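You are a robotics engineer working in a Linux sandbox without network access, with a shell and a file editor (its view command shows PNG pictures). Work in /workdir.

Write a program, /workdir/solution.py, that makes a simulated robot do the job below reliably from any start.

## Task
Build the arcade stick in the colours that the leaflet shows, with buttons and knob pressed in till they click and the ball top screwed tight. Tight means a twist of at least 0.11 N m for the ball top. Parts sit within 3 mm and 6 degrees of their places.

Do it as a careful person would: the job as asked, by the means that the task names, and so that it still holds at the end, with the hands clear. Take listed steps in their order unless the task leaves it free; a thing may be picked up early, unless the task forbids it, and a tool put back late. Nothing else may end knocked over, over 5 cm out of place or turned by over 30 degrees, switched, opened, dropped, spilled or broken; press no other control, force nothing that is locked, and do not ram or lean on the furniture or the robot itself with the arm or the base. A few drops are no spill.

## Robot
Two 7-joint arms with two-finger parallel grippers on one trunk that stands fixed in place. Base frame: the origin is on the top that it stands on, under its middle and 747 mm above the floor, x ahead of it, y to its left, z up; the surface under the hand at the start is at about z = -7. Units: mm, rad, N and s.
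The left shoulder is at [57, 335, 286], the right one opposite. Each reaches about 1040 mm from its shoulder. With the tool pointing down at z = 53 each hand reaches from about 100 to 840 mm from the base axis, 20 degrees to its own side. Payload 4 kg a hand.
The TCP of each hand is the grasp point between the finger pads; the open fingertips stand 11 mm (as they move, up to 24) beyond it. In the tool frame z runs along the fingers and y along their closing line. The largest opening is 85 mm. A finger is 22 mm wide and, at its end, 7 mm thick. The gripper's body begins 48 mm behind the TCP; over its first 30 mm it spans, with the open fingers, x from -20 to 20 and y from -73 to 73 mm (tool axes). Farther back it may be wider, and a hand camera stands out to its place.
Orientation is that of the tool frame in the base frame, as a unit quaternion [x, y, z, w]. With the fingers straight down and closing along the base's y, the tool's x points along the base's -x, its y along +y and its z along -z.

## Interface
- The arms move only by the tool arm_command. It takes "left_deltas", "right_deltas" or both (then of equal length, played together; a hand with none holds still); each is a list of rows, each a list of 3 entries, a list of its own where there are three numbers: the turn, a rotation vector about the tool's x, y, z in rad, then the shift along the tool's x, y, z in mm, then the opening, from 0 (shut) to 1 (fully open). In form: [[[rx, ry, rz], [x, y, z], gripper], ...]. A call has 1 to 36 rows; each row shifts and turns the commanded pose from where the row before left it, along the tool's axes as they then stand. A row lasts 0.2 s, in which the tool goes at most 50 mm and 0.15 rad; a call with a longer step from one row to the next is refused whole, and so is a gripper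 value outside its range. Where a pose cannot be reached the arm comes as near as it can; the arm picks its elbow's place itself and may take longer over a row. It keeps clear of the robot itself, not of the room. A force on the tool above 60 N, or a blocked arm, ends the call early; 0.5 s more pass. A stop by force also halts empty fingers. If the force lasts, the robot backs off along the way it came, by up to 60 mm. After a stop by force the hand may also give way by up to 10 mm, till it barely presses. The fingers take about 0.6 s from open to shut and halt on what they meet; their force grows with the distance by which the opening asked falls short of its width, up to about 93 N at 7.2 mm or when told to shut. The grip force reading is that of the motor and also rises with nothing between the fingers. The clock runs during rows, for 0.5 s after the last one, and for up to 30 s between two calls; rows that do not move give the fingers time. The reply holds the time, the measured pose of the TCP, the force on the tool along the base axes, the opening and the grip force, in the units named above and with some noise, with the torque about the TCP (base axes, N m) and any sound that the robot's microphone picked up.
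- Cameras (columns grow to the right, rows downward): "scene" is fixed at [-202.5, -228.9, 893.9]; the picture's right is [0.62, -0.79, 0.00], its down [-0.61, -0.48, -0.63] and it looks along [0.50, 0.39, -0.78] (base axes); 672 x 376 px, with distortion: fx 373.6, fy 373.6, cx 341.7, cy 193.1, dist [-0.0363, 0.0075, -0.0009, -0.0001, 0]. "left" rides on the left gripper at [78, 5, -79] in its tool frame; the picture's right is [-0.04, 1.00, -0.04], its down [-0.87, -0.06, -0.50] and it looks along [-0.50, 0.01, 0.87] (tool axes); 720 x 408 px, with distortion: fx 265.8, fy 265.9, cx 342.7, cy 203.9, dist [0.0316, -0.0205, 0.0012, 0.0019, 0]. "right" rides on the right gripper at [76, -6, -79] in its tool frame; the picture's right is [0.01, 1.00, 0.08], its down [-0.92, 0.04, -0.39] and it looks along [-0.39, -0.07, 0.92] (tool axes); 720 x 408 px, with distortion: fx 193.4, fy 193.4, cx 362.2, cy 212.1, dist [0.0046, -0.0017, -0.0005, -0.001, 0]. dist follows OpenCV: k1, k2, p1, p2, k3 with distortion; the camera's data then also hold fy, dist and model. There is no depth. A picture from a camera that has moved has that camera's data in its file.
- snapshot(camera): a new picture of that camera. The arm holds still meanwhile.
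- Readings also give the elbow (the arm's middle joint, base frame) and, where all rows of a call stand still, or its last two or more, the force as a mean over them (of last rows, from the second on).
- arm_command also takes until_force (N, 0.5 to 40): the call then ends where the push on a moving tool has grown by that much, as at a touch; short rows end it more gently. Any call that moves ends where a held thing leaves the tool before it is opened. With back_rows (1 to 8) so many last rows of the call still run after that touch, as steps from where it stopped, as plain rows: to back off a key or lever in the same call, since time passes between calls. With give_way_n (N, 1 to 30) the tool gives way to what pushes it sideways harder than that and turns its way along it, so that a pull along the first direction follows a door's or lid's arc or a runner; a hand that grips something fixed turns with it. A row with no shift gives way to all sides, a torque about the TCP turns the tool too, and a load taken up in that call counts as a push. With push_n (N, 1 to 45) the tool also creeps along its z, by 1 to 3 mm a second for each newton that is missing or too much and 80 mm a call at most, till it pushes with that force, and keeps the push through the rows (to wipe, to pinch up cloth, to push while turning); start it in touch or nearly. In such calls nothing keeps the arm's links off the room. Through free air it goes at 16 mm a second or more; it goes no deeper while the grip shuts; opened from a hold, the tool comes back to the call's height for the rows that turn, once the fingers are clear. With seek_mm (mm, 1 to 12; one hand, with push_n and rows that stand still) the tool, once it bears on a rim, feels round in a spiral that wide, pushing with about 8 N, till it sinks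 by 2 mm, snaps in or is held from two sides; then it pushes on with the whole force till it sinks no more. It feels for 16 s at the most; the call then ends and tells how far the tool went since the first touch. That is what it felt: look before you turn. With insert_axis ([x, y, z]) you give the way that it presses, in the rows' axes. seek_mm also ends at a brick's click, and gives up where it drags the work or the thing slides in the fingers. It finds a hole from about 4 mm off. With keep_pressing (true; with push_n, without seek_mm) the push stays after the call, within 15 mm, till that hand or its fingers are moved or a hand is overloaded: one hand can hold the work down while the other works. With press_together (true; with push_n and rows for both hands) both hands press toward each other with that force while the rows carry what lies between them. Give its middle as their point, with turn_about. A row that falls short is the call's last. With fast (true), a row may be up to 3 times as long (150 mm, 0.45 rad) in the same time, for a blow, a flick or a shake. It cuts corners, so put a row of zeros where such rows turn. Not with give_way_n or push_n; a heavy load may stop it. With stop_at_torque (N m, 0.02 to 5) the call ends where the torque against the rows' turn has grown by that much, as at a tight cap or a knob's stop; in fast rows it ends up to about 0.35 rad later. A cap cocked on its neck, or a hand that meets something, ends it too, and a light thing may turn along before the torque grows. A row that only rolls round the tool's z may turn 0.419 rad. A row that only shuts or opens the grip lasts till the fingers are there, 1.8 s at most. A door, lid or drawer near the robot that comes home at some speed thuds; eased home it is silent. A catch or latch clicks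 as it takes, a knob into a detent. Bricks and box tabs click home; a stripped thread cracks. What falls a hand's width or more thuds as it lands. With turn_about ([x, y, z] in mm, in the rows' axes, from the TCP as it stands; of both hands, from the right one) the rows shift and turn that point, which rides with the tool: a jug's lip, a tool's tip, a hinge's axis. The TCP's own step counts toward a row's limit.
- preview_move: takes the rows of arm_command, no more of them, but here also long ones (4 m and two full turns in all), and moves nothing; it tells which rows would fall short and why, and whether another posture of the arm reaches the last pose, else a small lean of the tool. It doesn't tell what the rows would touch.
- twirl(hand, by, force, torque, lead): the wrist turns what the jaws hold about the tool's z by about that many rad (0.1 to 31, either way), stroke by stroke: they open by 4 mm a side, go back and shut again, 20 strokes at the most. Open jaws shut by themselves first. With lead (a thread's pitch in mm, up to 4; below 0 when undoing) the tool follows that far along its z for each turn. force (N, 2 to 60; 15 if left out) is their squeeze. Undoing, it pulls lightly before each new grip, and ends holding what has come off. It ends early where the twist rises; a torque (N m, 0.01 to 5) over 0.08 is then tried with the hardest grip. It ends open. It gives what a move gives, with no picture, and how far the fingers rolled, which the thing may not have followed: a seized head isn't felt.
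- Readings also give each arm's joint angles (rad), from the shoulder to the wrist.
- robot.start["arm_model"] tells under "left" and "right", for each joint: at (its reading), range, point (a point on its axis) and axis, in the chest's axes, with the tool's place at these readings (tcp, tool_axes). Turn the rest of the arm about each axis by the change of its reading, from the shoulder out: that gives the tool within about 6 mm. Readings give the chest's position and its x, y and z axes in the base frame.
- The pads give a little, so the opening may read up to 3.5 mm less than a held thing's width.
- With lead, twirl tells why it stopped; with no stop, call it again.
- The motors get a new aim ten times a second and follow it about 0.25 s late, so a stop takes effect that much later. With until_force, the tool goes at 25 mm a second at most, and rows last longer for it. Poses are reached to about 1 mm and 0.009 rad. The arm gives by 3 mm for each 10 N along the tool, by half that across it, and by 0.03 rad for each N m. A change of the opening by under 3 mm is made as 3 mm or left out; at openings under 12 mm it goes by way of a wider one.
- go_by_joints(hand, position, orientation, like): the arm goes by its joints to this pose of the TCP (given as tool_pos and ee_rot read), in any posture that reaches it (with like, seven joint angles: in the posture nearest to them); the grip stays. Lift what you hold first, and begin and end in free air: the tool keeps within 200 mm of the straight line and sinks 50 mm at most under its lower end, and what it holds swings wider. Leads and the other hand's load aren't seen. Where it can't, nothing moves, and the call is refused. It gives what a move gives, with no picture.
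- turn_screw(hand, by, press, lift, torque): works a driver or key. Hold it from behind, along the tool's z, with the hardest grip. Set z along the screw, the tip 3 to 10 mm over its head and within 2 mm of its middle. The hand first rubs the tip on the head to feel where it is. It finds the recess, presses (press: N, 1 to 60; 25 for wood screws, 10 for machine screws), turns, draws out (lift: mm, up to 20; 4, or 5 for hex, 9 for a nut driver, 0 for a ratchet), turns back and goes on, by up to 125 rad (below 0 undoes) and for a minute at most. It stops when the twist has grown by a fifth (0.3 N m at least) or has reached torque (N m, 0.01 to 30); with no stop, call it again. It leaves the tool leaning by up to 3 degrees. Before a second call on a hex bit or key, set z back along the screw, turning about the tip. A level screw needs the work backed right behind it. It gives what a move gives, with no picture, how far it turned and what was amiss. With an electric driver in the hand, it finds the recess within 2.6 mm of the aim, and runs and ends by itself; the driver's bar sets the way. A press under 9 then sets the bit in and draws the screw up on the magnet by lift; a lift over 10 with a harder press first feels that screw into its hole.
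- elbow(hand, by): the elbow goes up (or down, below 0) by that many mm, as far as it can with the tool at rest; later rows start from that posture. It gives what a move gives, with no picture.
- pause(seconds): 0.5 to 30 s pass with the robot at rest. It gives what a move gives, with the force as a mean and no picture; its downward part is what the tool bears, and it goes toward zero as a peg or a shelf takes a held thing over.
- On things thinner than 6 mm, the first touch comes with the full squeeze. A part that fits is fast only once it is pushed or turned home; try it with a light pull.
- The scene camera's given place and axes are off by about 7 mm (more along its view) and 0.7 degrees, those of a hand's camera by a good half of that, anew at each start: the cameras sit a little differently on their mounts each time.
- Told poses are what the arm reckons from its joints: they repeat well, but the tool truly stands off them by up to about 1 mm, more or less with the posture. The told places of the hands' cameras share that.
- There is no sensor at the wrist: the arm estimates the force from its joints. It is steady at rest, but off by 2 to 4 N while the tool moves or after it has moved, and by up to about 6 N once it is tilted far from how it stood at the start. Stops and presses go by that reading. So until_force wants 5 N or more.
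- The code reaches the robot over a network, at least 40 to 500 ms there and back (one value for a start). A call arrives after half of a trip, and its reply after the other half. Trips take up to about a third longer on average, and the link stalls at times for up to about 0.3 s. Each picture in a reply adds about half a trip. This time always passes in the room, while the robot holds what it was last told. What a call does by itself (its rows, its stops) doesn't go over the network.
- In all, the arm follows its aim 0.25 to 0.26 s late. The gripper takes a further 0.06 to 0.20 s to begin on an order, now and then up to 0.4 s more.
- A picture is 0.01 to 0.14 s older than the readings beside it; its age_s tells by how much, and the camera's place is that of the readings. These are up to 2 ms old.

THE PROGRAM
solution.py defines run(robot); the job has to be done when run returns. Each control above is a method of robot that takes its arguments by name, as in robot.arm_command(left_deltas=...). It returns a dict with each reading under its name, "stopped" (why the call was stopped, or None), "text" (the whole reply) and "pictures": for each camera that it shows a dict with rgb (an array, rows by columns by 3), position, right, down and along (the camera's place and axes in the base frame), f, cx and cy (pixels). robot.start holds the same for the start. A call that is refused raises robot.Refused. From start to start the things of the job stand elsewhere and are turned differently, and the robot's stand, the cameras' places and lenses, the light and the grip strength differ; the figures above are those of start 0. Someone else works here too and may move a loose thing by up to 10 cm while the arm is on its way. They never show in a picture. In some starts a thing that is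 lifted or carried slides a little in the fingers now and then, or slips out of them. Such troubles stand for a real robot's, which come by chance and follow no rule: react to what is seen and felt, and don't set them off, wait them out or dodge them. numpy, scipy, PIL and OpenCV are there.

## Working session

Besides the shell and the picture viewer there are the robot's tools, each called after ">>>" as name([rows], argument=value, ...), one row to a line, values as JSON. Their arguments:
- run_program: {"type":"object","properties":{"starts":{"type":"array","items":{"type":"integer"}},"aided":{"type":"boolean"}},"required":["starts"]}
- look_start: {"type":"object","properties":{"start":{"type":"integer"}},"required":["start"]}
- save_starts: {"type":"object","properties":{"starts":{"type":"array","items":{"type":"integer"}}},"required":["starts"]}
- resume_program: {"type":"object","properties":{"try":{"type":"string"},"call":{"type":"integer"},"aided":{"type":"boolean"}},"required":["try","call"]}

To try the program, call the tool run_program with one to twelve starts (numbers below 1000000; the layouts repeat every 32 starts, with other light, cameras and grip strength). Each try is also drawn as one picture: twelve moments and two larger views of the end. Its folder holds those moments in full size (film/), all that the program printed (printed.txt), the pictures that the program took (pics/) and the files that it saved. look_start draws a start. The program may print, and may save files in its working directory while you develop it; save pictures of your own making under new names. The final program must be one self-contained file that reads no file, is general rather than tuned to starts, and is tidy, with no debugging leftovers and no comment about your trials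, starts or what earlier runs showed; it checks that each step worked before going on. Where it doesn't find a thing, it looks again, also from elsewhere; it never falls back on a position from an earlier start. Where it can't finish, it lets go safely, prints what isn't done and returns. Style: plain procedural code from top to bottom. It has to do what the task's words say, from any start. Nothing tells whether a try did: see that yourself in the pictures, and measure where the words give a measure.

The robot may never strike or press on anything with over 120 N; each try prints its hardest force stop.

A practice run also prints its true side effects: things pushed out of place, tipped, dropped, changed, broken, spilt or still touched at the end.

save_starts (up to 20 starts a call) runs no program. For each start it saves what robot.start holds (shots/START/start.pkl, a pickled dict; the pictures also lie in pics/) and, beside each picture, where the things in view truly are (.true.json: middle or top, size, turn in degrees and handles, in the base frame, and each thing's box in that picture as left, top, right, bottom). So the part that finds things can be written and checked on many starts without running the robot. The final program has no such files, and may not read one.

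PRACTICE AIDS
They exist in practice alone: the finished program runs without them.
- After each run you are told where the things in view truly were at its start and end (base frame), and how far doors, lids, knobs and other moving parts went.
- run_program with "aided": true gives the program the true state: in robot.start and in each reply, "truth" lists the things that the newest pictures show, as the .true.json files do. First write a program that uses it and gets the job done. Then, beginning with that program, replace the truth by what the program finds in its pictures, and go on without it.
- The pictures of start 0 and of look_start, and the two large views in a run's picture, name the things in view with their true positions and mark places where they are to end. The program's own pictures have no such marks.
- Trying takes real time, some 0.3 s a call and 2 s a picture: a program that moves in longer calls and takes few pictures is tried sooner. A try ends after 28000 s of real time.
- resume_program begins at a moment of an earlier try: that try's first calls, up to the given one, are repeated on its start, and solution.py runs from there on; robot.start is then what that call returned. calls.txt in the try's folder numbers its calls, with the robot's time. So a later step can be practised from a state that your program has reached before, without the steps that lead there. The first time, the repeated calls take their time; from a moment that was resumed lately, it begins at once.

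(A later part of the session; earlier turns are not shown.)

View /workdir/dev/scenes0.png

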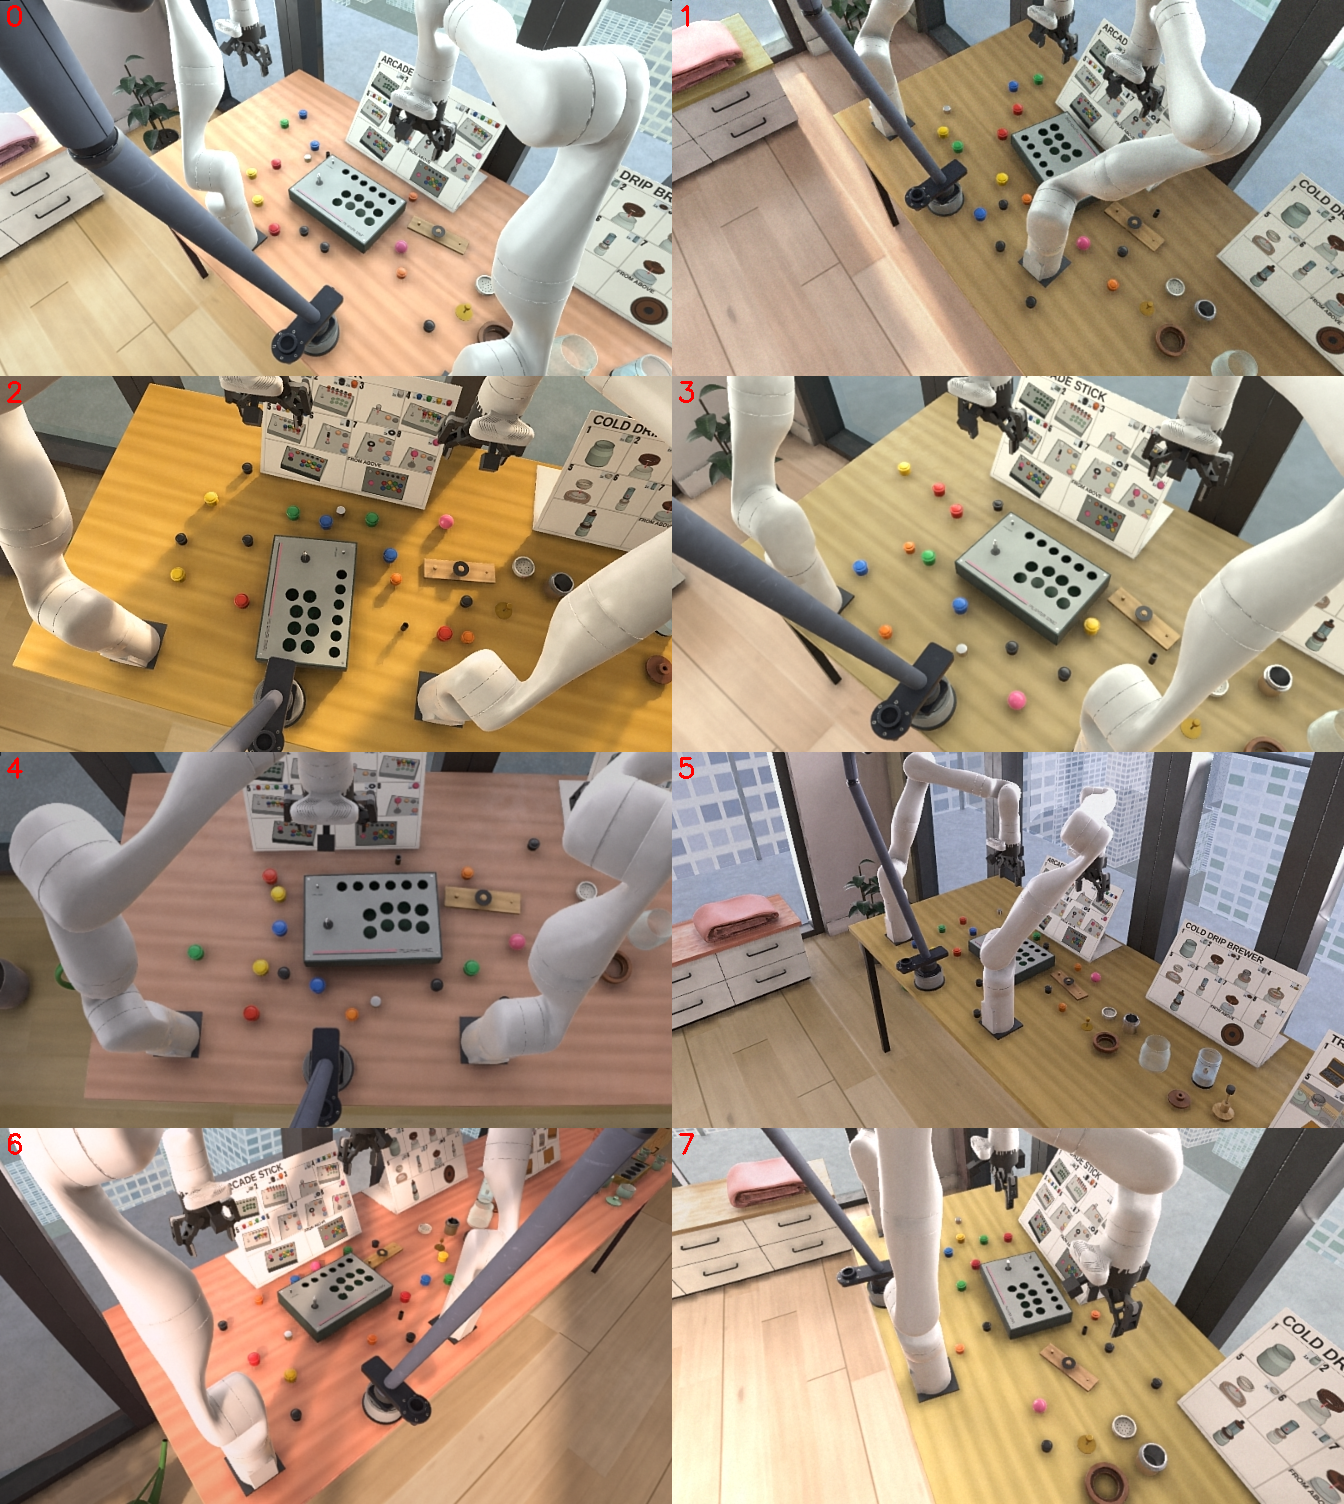

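View /workdir/dev/scenes8.png

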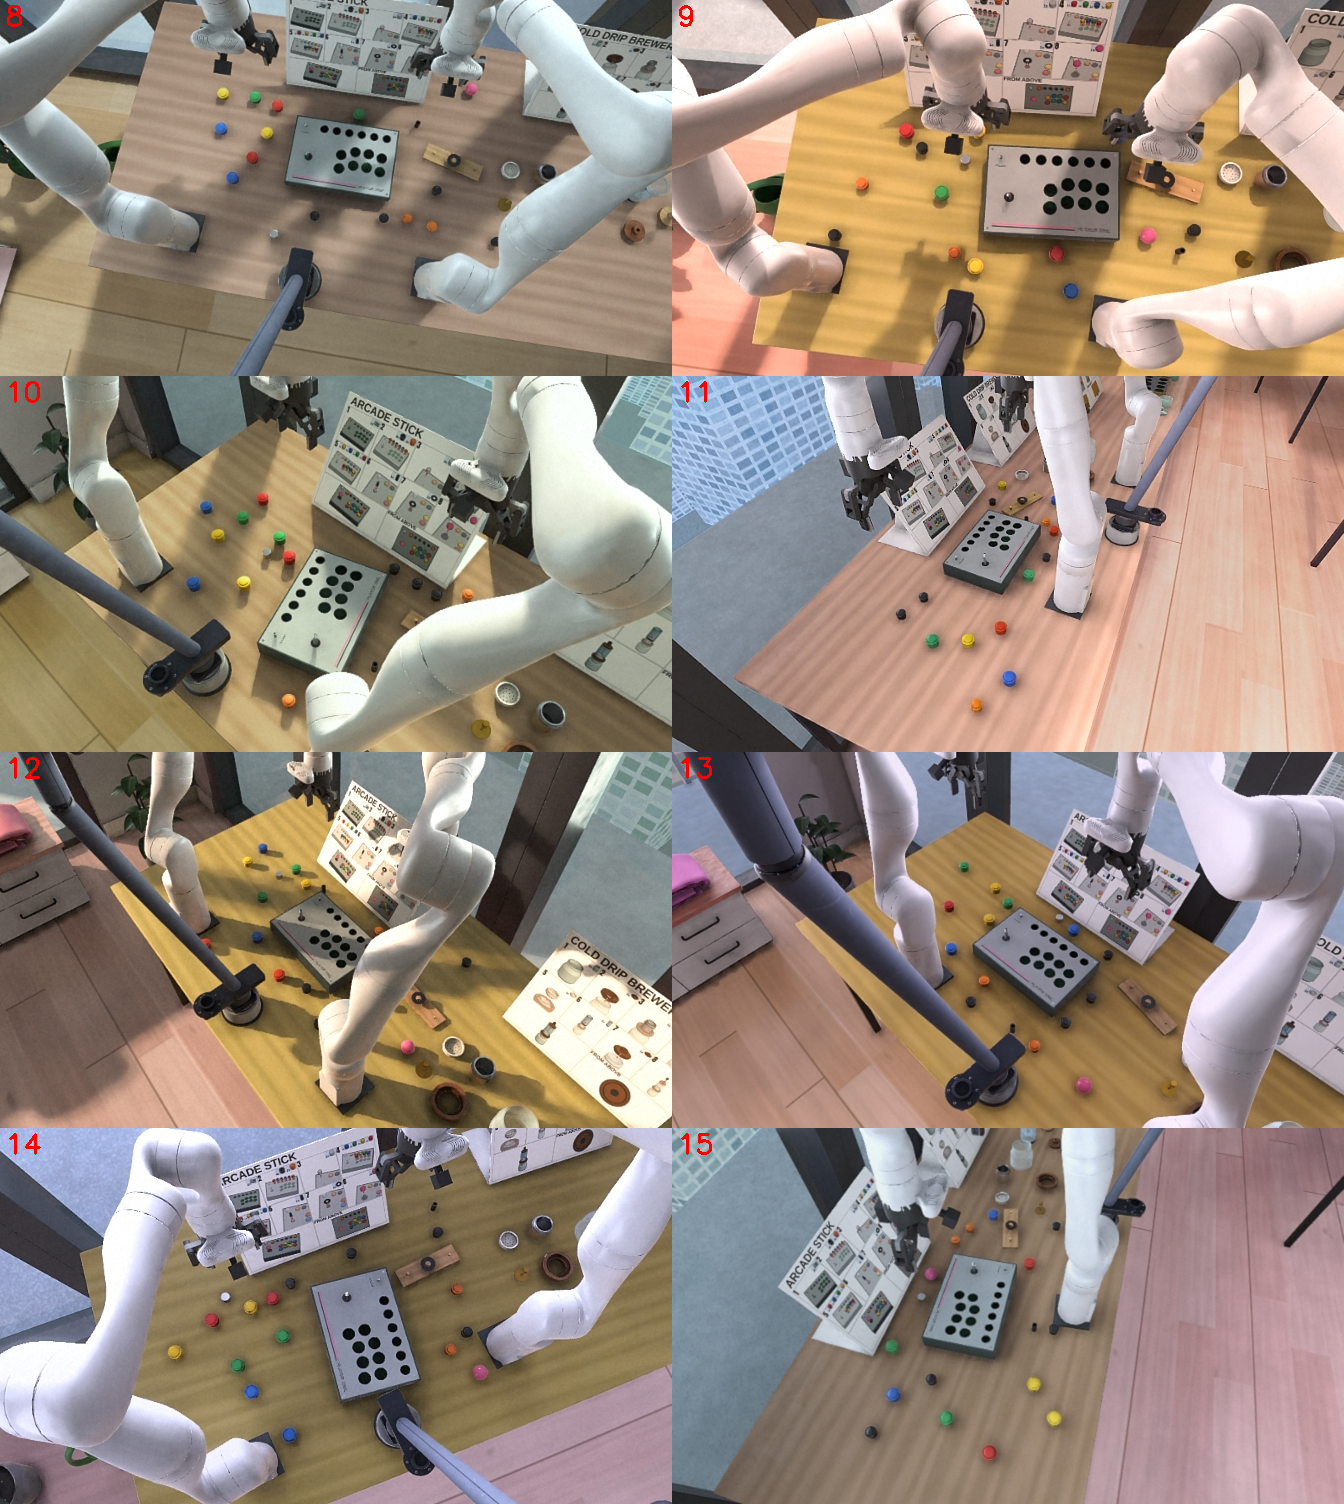

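View /workdir/dev/scenes16.png

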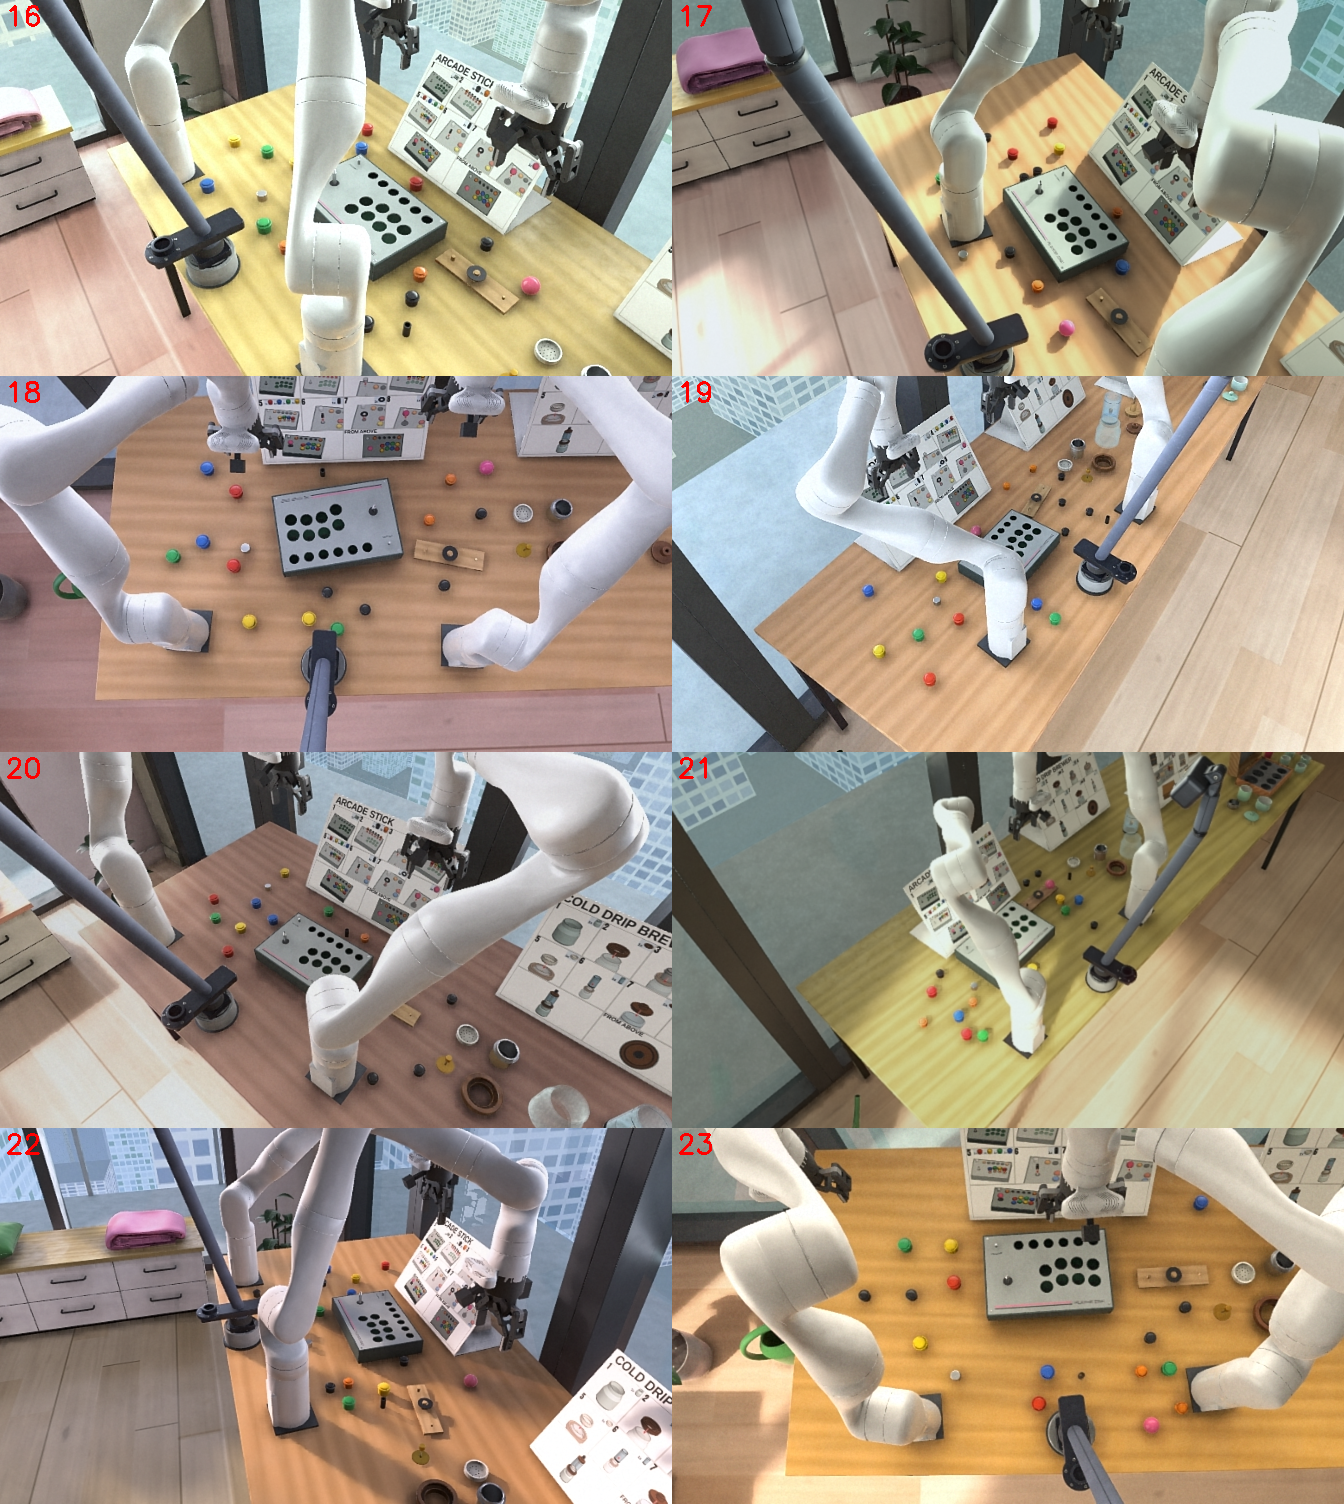

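View /workdir/dev/scenes24.png

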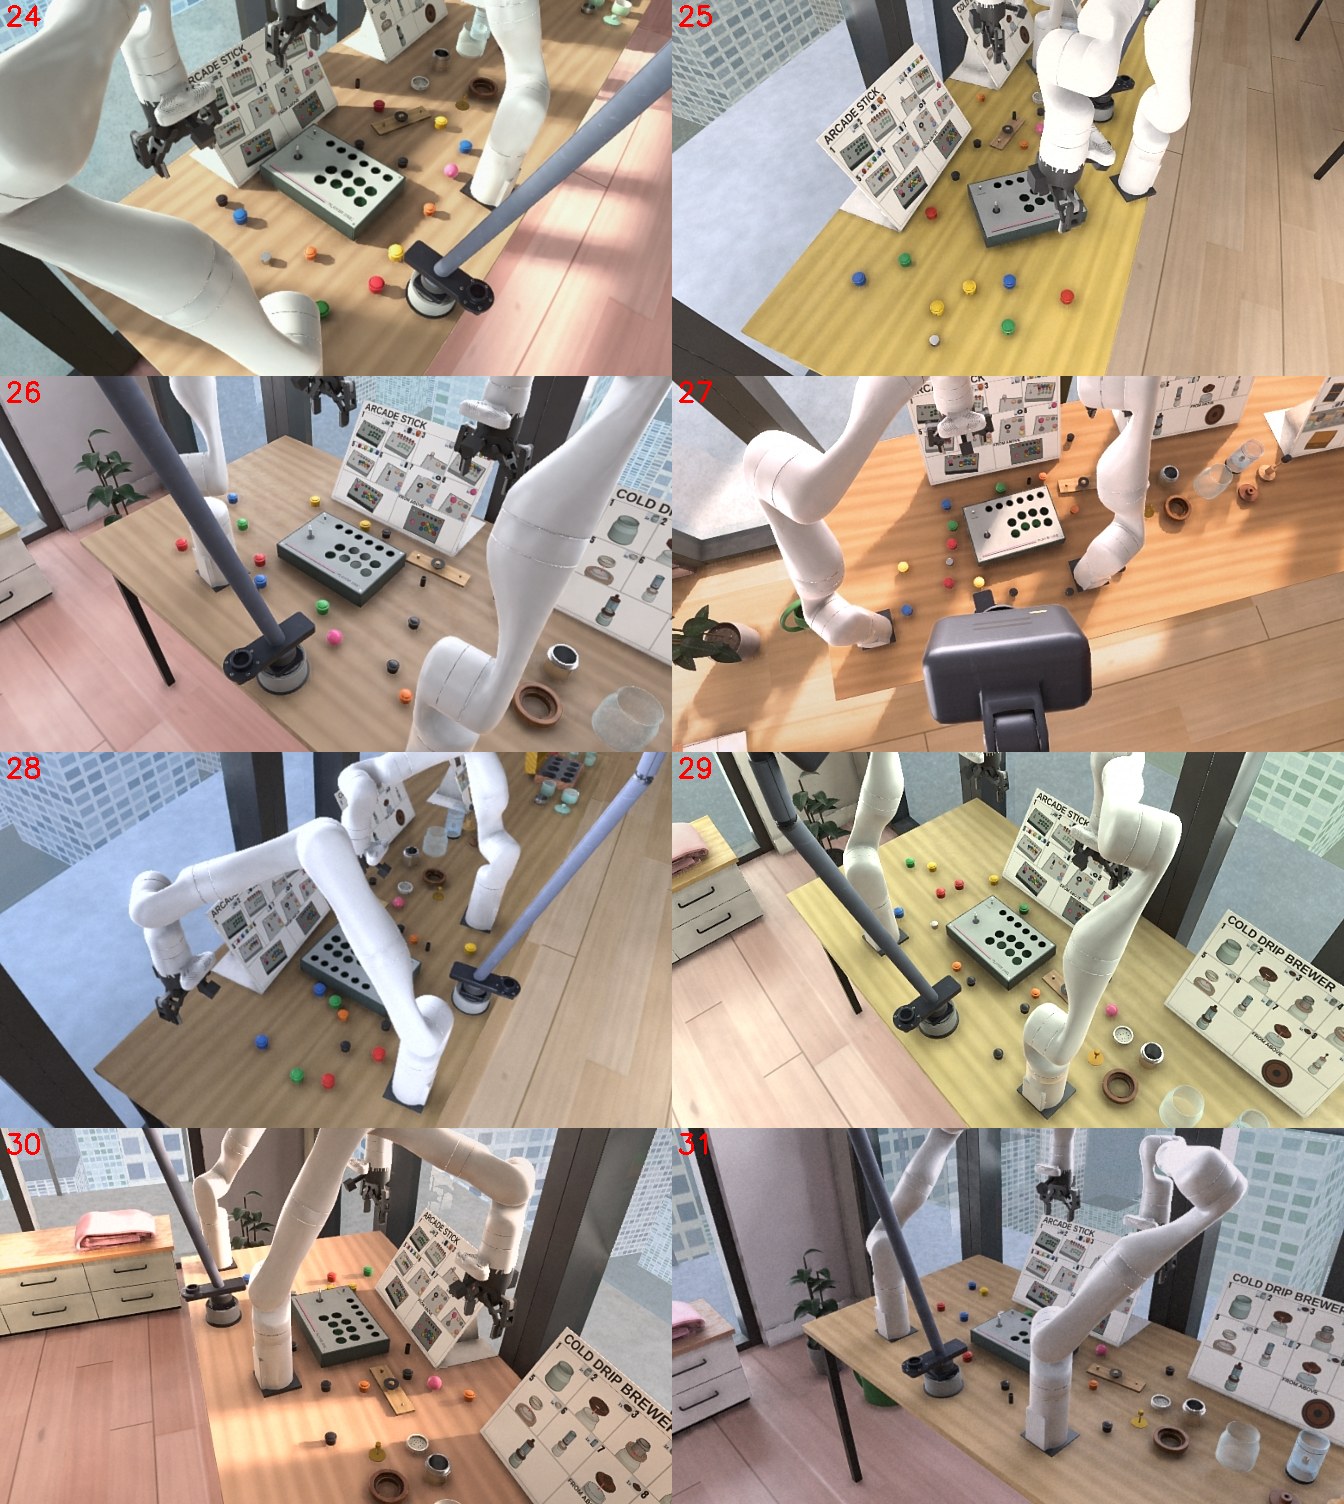

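```bash
cd /workdir; cat > dev/base.py <<'E'
import numpy as np, cv2, pickle, time
from scipy.spatial.transform import Rotation as Rot

def cam_K(p):
    return np.array([[p['f'],0,p['cx']],[0,p.get('fy',p['f']),p['cy']],[0,0,1.]]), np.array(p.get('dist',np.zeros(5)),float)
def cam_R(p):
    return np.array([p['right'],p['down'],p['along']],float)
def rays(p,uv):
    K,d=cam_K(p)
    n=cv2.undistortPoints(np.array(uv,float).reshape(-1,1,2),K,d).reshape(-1,2)
    return np.c_[n,np.ones(len(n))]@cam_R(p)
def on_plane(p,uv,z):
    r=rays(p,uv); c=np.array(p['position'],float)
    return c+r*((z-c[2])/r[:,2])[:,None]
def project(p,P):
    K,d=cam_K(p)
    q=(np.array(P,float).reshape(-1,3)-p['position'])@cam_R(p).T
    return cv2.projectPoints(q,np.zeros(3),np.zeros(3),K,d)[0].reshape(-1,2)
DOWN=np.diag([-1.,1,-1])
def ori(yaw=0,pitch=0):
    return Rot.from_euler('z',yaw).as_matrix()@Rot.from_euler('y',-pitch).as_matrix()@DOWN
def pose(r,h):
    return np.array(r[h+'_tool_pos'],float),Rot.from_quat(r[h+'_ee_rot']).as_matrix()
def rows_to(p0,R0,p1,R1,g,step=45,astep=0.14):
    rv=Rot.from_matrix(R0.T@R1).as_rotvec()
    n=int(max(1,np.ceil(np.linalg.norm(p1-p0)/step),np.ceil(np.linalg.norm(rv)/astep)))
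    out=[];R=R0
    for i in range(n):
        out.append([list(map(float,rv/n)),list(map(float,R.T@(p1-p0)/n)),float(g)])
        R=R@Rot.from_rotvec(rv/n).as_matrix()
    return out
S={}
def go(robot,h,p,R=None,g=1.0,step=45,extra=0,**kw):
    p0,R0=pose(S['r'],h)
    if R is None: R=R0
    rows=rows_to(p0,R0,np.array(p,float),R,g,step)+[[[0,0,0],[0,0,0],g]]*extra
    for i in range(0,len(rows),36):
        S['r']=robot.arm_command(**{h+'_deltas':rows[i:i+36]},**kw)
    p1,R1=pose(S['r'],h)
    print(h,'->',np.round(p,1),'got',p1,'aerr',np.round(Rot.from_matrix(R.T@R1).as_rotvec(),3),'F',S['r'][h+'_force'],'w',S['r'][h+'_width'],S['r']['stopped'],'t',S['r']['t'])
    return S['r']
E
python3 - <<'E'
exec(open('/workdir/dev/base.py').read())
s=pickle.load(open('/workdir/shots/0/start.pkl','rb'))
p=s['pictures']['scene']
print(on_plane(p,[[346,150],[455,211]],-7))
p=s['pictures']['right']
print(on_plane(p,[[333,232],[505,243]],-7))
E
cat dev/base.py - > solution.py <<'E'
def run(robot):
    S['r']=robot.start
    print(robot.start.keys())
    print(robot.start.get('truth'))
    go(robot,'right',[330,-300,320],ori())
    print(S['r']['text']); print(S['r'].keys(), S['r']['pictures'].keys())
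    pics=[]
    for p,pt in [([430,120,260],0.6),([500,200,270],0.7),([500,40,270],0.7),([470,200,170],0.6),([470,40,170],0.6),([490,20,110],0.5),([490,200,110],0.5)]:
        go(robot,'left',p,ori(0,pt))
        t=time.time()
        r=robot.snapshot(camera='left'); pics.append(r['pictures']['left'])
        print(time.time()-t)
    print(r['text'], r.keys())
    print(r.get('truth'))
    go(robot,'left',[350,180,200],ori())
    r=robot.snapshot(camera='left'); pics.append(r['pictures']['left'])
    print(r.get('truth'))
    print(robot.preview_move(left_deltas=[[[0,0,0],[400,0,0],1]])['text'])
    print(robot.preview_move(left_deltas=[[[0,0,3],[0,0,0],1]]))
    print(robot.preview_move(left_deltas=[[[0,0,-3],[0,0,0],1]])['text'])
    pickle.dump(pics,open('pics.pkl','wb'))
E
```

```text
[[532.65487619 330.41334527  -7.        ]
 [529.363799   -86.11982577  -7.        ]]
[[530.61306463 -94.57508688  -7.        ]
 [535.45483254 305.52520934  -7.        ]]
```

>>> run_program(starts=[0], aided=true)

```text
start 0: the program ran to its end; ended at 23 s after 20 calls; force stops 0; side effects: none; picture: runs/004_start0/film.png
truly, at the start (base frame, mm): arcade stick case middle [345.0, 179.0, 38.0], turned -92.0 degrees; shaft sleeve middle [460.0, 348.0, 7.0], turned 178.0 degrees; dust washer middle [422.0, -87.0, 14.0], turned 97.0 degrees; large red button middle [326.0, 455.0, 7.0], turned -59.0 degrees; large yellow button middle [247.0, 486.0, 7.0], turned -147.0 degrees; large blue button middle [469.0, 414.0, 7.0], turned 171.0 degrees; large blue button middle [566.0, 557.0, 7.0], turned 108.0 degrees; large green button middle [486.0, 573.0, 7.0], turned 93.0 degrees; large yellow button middle [184.0, 390.0, 7.0], turned -71.0 degrees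; large red button middle [141.0, 279.0, 7.0], turned -173.0 degrees; small orange button middle [252.0, -75.0, 5.0], turned -45.0 degrees; small black button middle [191.0, 211.0, 5.0], turned -130.0 degrees; small black button middle [187.0, 131.0, 5.0], turned 173.0 degrees; small black button middle [176.0, -203.0, 5.0], turned -54.0 degrees; small orange button middle [488.0, 36.0, 5.0], turned 177.0 degrees; volume knob middle [412.0, 396.0, 2.0], turned -134.0 degrees
truly, at the end (base frame, mm): arcade stick case middle [345.0, 179.0, 38.0], turned -92.0 degrees; shaft sleeve middle [460.0, 348.0, 7.0], turned 178.0 degrees; dust washer middle [422.0, -87.0, 14.0], turned 97.0 degrees; large red button middle [326.0, 455.0, 7.0], turned -59.0 degrees; large yellow button middle [247.0, 486.0, 7.0], turned -147.0 degrees; large blue button middle [469.0, 414.0, 7.0], turned 171.0 degrees; large blue button middle [566.0, 557.0, 7.0], turned 108.0 degrees; large green button middle [486.0, 573.0, 7.0], turned 93.0 degrees; large yellow button middle [184.0, 390.0, 7.0], turned -71.0 degrees; large red button middle [141.0, 279.0, 7.0], turned -173.0 degrees; small orange button middle [252.0, -75.0, 5.0], turned -45.0 degrees; small black button middle [191.0, 211.0, 5.0], turned -130.0 degrees; small black button middle [95.0, 36.0, 5.0], turned -67.0 degrees; small black button middle [187.0, 131.0, 5.0], turned 173.0 degrees; small black button middle [176.0, -203.0, 5.0], turned -54.0 degrees; small orange button middle [488.0, 36.0, 5.0], turned 177.0 degrees
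is in reach': '', 'truth': [{'name': 'arcade stick case', 'centre': [345.0, 179.0, 38.0], 'size': [291.0, 196.0, 91.0], 'yaw': -92.0, 'tilt': 0, 'foot_top_z': [-7.0, 84.0]}, {'name': 'shaft sleeve', 'centre': [460.0, 348.0, 7.0], 'size': [14.0, 14.0, 29.0], 'yaw': 178.0, 'tilt': 0, 'foot_top_z': [-7.0, 22.0]}, {'name': 'dust washer', 'centre': [422.0, -87.0, 14.0], 'size': [38.0, 38.0, 2.0], 'yaw': 97.0, 'tilt': 0, 'foot_top_z': [13.0, 15.0]}, {'name': 'large red button', 'centre': [326.0, 455.0, 7.0], 'size': [33.0, 33.0, 28.0], 'yaw': -59.0, 'tilt': 0, 'foot_top_z': [-7.0, 21.0]}, {'name': 'large yellow button', 'centre': [247.0, 486.0, 7.0], 'size': [33.0, 33.0, 28.0], 'yaw': -147.0, 'tilt': 0, 'foot_top_z': [-7.0, 21.0]}, {'name': 'large blue button', 'centre': [469.0, 414.0, 7.0], 'size': [33.0, 33.0, 28.0], 'yaw': 171.0, 'tilt': 0, 'foot_top_z': [-7.0, 21.0]}, {'name': 'large blue button', 'centre': [566.0, 557.0, 7.0], 'size': [33.0, 33.0, 28.0], 'yaw': 108.0, 'tilt': 0, 'foot_top_z': [-7.0, 21.0]}, {'name': 'large green button', 'centre': [486.0, 573.0, 7.0], 'size': [33.0, 33.0, 28.0], 'yaw': 93.0, 'tilt': 0, 'foot_top_z': [-7.0, 21.0]}, {'name': 'large yellow button', 'centre': [184.0, 390.0, 7.0], 'size': [33.0, 33.0, 28.0], 'yaw': -71.0, 'tilt': 0, 'foot_top_z': [-7.0, 21.0]}, {'name': 'large red button', 'centre': [141.0, 279.0, 7.0], 'size': [33.0, 33.0, 28.0], 'yaw': -173.0, 'tilt': 0, 'foot_top_z': [-7.0, 21.0]}, {'name': 'small orange button', 'centre': [252.0, -75.0, 5.0], 'size': [27.0, 27.0, 25.0], 'yaw': -45.0, 'tilt': 0, 'foot_top_z': [-7.0, 18.0]}, {'name': 'small black button', 'centre': [191.0, 211.0, 5.0], 'size': [27.0, 27.0, 25.0], 'yaw': -130.0, 'tilt': 0, 'foot_top_z': [-7.0, 18.0]}, {'name': 'small black button', 'centre': [187.0, 131.0, 5.0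], 'size': [27.0, 27.0, 25.0], 'yaw': 173.0, 'tilt': 0, 'foot_top_z': [-7.0, 18.0]}, {'name': 'small black button', 'centre': [176.0, -203.0, 5.0], 'size': [27.0, 27.0, 25.0], 'yaw': -54.0, 'tilt': 0, 'foot_top_z': [-7.0, 18.0]}, {'name': 'small orange button', 'centre': [488.0, 36.0, 5.0], 'size': [27.0, 27.0, 25.0], 'yaw': 177.0, 'tilt': 0, 'foot_top_z': [-7.0, 18.0]}, {'name': 'volume knob', 'centre': [412.0, 396.0, 2.0], 'size': [22.0, 22.0, 18.0], 'yaw': -134.0, 'tilt': 0, 'foot_top_z': [-7.0, 11.0]}], 'pictures': {}}
left hand would fall short: row 1 (row 1: joint 6, 7 at its end (1 is at the shoulder); short by 1.0 mm and 2.059 rad; another posture of the arm reaches the last pose)
```

```bash
cd /workdir; ls -R runs/004_start0; cut -c1-600 runs/004_start0/printed.txt; cat runs/004_start0/calls.txt | cut -c1-200
```

```text
runs/004_start0:
calls.txt
film
film.png
pics
pics.pkl
printed.txt
solution.py

runs/004_start0/film:
00_0s.png
01_0s.png
02_8s.png
03_8s.png
04_8s.png
05_14s.png
06_14s.png
07_21s.png
08_21s.png
09_21s.png
10_23s.png
11_23s.png

runs/004_start0/pics:
000_left.json
000_left.png
000_right.json
000_right.png
000_scene.json
000_scene.png
004_left.json
004_left.png
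006_left.json
006_left.png
008_left.json
008_left.png
011_left.json
011_left.png
013_left.json
013_left.png
015_left.json
015_left.png
018_left.json
018_left.png
020_left.json
020_left.png
dict_keys(['stopped', 'text', 't', 'left_tool_pos', 'left_ee_rot', 'left_force', 'left_wrist_torque', 'left_width', 'left_finger_force', 'left_joint angles', 'left_elbow', 'right_tool_pos', 'right_ee_rot', 'right_force', 'right_wrist_torque', 'right_width', 'right_finger_force', 'right_joint angles', 'right_elbow', 'chest position', 'chest axes', 'truth', 'pictures', 'arm_model'])
[{'name': 'arcade stick case', 'centre': [345.0, 179.0, 38.0], 'size': [291.0, 196.0, 91.0], 'yaw': -92.0, 'tilt': 0, 'foot_top_z': [-7.0, 84.0]}, {'name': 'shaft sleeve', 'centre': [460.0, 348.0, 7.0], 'size': [14.0, 14.0, 29.0], 'yaw': 178.0, 'tilt': 0, 'foot_top_z': [-7.0, 22.0]}, {'name': 'dust washer', 'centre': [422.0, -87.0, 14.0], 'size': [38.0, 38.0, 2.0], 'yaw': 97.0, 'tilt': 0, 'foot_top_z': [13.0, 15.0]}, {'name': 'large red button', 'centre': [326.0, 455.0, 7.0], 'size': [33.0, 33.0, 28.0], 'yaw': -59.0, 'tilt': 0, 'foot_top_z': [-7.0, 21.0]}, {'name': 'large yellow button', 'cent
right -> [ 330 -300  320] got [ 330.3 -299.4  319.4] aerr [ 0.     0.    -0.002] F [1.5, 0.1, -1.0] w 85.2 None t 2.8
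t: 2.8
left_tool_pos: [433.4, 614.7, 244.3]
left_ee_rot: [-0.002, 1.0, -0.001, 0.001]
left_force: [-0.6, 0.0, 0.1]
left_wrist_torque: [0.0, -0.12, 0.0]
left_width: 85.2
left_finger_force: 0.0
left_joint angles: [-0.543, 0.431, 0.169, 1.513, -0.079, 1.201, -2.419]
left_elbow: [209.1, 426.1, 667.9]
right_tool_pos: [330.3, -299.4, 319.4]
right_ee_rot: [-0.001, 1.0, 0.0, 0.0]
right_force: [1.5, 0.1, -1.0]
right_wrist_torque: [-0.04, 0.28, -0.1]
right_width: 85.2
right_finger_force: 0.1
right_joint angles: [0.363, -0.087, 0.232, 1.901, 0.021, 1.325, 3.005]
right_elbow: [28.9, -348.2, 704.9]
right joints allow a turn about the tool's z of: [6.109, 0.0]
chest position: [-0.0, -0.1, 285.9]
chest axes: [[1.0, 0.0, 0.0], [0.0, 1.0, 0.0], [0.0, 0.0, 1.0]]
dict_keys(['stopped', 'text', 't', 'left_tool_pos', 'left_ee_rot', 'left_force', 'left_wrist_torque', 'left_width', 'left_finger_force', 'left_joint angles', 'left_elbow', 'right_tool_pos', 'right_ee_rot', 'right_force', 'right_wrist_torque', 'right_width', 'right_finger_force', 'right_joint angles', 'right_elbow', "right joints allow a turn about the tool's z of", 'chest position', 'chest axes', 'truth', 'pictures']) dict_keys([])
left -> [430 120 260] got [429.3 118.7 259.5] aerr [-0.004  0.001 -0.001] F [-0.8, 1.3, 0.3] w 85.2 None t 8.1
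0.9484140872955322
left -> [500 200 270] got [501.  201.1 270.1] aerr [ 0.008 -0.     0.004] F [-0.6, 2.0, 0.4] w 85.2 None t 9.7
0.7008872032165527
left -> [500  40 270] got [500.8  39.5 270.2] aerr [-0.001 -0.002 -0.004] F [-1.1, 2.0, -1.5] w 85.2 None t 11.6
0.6364359855651855
left -> [470 200 170] got [468.8 200.6 170. ] aerr [-0.001 -0.003  0.003] F [-0.8, -0.2, 0.9] w 85.2 None t 13.7
0.8775970935821533
left -> [470  40 170] got [471.9  40.3 170.3] aerr [ 0.002  0.005 -0.001] F [-1.5, 1.8, -0.8] w 85.2 None t 16.3
0.7175493240356445
left -> [490  20 110] got [489.4  20.  110.1] aerr [-0.002 -0.001 -0.001] F [0.5, 2.5, 0.4] w 85.2 None t 18.4
0.7145519256591797
left -> [490 200 110] got [489.7 199.4 110.7] aerr [-0.    -0.003 -0.002] F [-1.0, -0.2, -2.0] w 85.2 None t 20.5
1.1963768005371094
taken dict_keys(['stopped', 'text', 'taken', 'truth', 'pictures'])
[{'name': 'arcade stick case', 'centre': [345.0, 179.0, 38.0], 'size': [291.0, 196.0, 91.0], 'yaw': -92.0, 'tilt': 0, 'foot_top_z': [-7.0, 84.0]}, {'name': 'shaft sleeve', 'centre': [460.0, 348.0, 7.0], 'size': [14.0, 14.0, 29.0], 'yaw': 178.0, 'tilt': 0, 'foot_top_z': [-7.0, 22.0]}, {'name': 'dust washer', 'centre': [422.0, -87.0, 14.0], 'size': [38.0, 38.0, 2.0], 'yaw': 97.0, 'tilt': 0, 'foot_top_z': [13.0, 15.0]}, {'name': 'large red button', 'centre': [326.0, 455.0, 7.0], 'size': [33.0, 33.0, 28.0], 'yaw': -59.0, 'tilt': 0, 'foot_top_z': [-7.0, 21.0]}, {'name': 'large yellow button', 'cent
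left -> [350 180 200] got [350.3 181.  199.7] aerr [-0.006 -0.004 -0.002] F [-0.1, 0.6, -0.1] w 85.2 None t 22.4
[{'name': 'arcade stick case', 'centre': [345.0, 179.0, 38.0], 'size': [291.0, 196.0, 91.0], 'yaw': -92.0, 'tilt': 0, 'foot_top_z': [-7.0, 84.0]}, {'name': 'shaft sleeve', 'centre': [460.0, 348.0, 7.0], 'size': [14.0, 14.0, 29.0], 'yaw': 178.0, 'tilt': 0, 'foot_top_z': [-7.0, 22.0]}, {'name': 'dust washer', 'centre': [422.0, -87.0, 14.0], 'size': [38.0, 38.0, 2.0], 'yaw': 97.0, 'tilt': 0, 'foot_top_z': [13.0, 15.0]}, {'name': 'large red button', 'centre': [326.0, 455.0, 7.0], 'size': [33.0, 33.0, 28.0], 'yaw': -59.0, 'tilt': 0, 'foot_top_z': [-7.0, 21.0]}, {'name': 'large yellow button', 'cent
left hand would fall short: row 1 (row 1: the arm would meet the robot's body; short by 159.0 mm and 0.0 rad; another posture of the arm reaches the last pose)
{'stopped': None, 'text': 'every row is in reach', 'every row is in reach': '', 'truth': [{'name': 'arcade stick case', 'centre': [345.0, 179.0, 38.0], 'size': [291.0, 196.0, 91.0], 'yaw': -92.0, 'tilt': 0, 'foot_top_z': [-7.0, 84.0]}, {'name': 'shaft sleeve', 'centre': [460.0, 348.0, 7.0], 'size': [14.0, 14.0, 29.0], 'yaw': 178.0, 'tilt': 0, 'foot_top_z': [-7.0, 22.0]}, {'name': 'dust washer', 'centre': [422.0, -87.0, 14.0], 'size': [38.0, 38.0, 2.0], 'yaw': 97.0, 'tilt': 0, 'foot_top_z': [13.0, 15.0]}, {'name': 'large red button', 'centre': [326.0, 455.0, 7.0], 'size': [33.0, 33.0, 28.0], 'y
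left hand would fall short: row 1 (row 1: joint 6, 7 at its end (1 is at the shoulder); short by 1.0 mm and 2.059 rad; another posture of the arm reaches the last pose)
1 2.8 s arm_command
2 8.1 s arm_command
3 8.3 s snapshot
4 9.7 s arm_command
5 9.9 s snapshot
6 11.6 s arm_command
7 11.8 s snapshot
8 13.7 s arm_command
9 13.9 s snapshot
10 16.3 s arm_command
11 16.5 s snapshot
12 18.4 s arm_command
13 18.6 s snapshot
14 20.5 s arm_command
15 20.7 s snapshot
16 22.4 s arm_command
17 22.6 s snapshot
18 22.8 s preview_move
19 23.0 s preview_move
20 23.2 s preview_move
```

View /workdir/runs/004_start0/film.png

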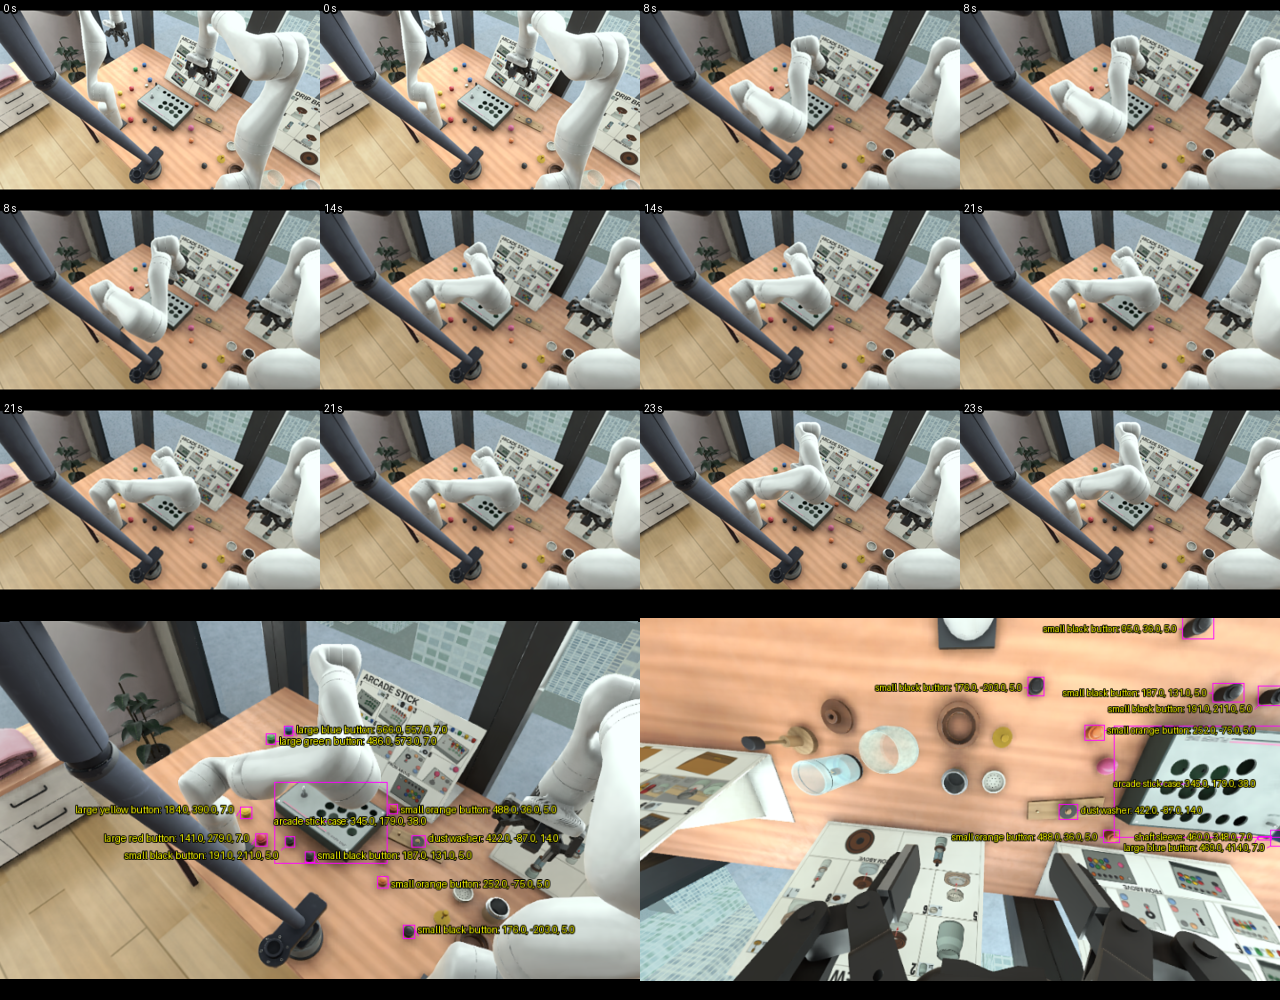

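```bash
cd /workdir; python3 - <<'E'
import pickle,cv2,numpy as np
P=pickle.load(open('runs/004_start0/pics.pkl','rb'))
ims=[cv2.resize(p['rgb'][::-1,::-1,::-1],None,fx=2,fy=2,interpolation=cv2.INTER_CUBIC) for p in P]
cv2.imwrite('dev/a.png',np.vstack([ims[1][150:],ims[2][150:]]))
cv2.imwrite('dev/b.png',np.vstack([ims[3][150:],ims[4][150:]]))
cv2.imwrite('dev/c.png',np.vstack([ims[5][150:],ims[7][150:]]))
E
```

```text
(no output)
```

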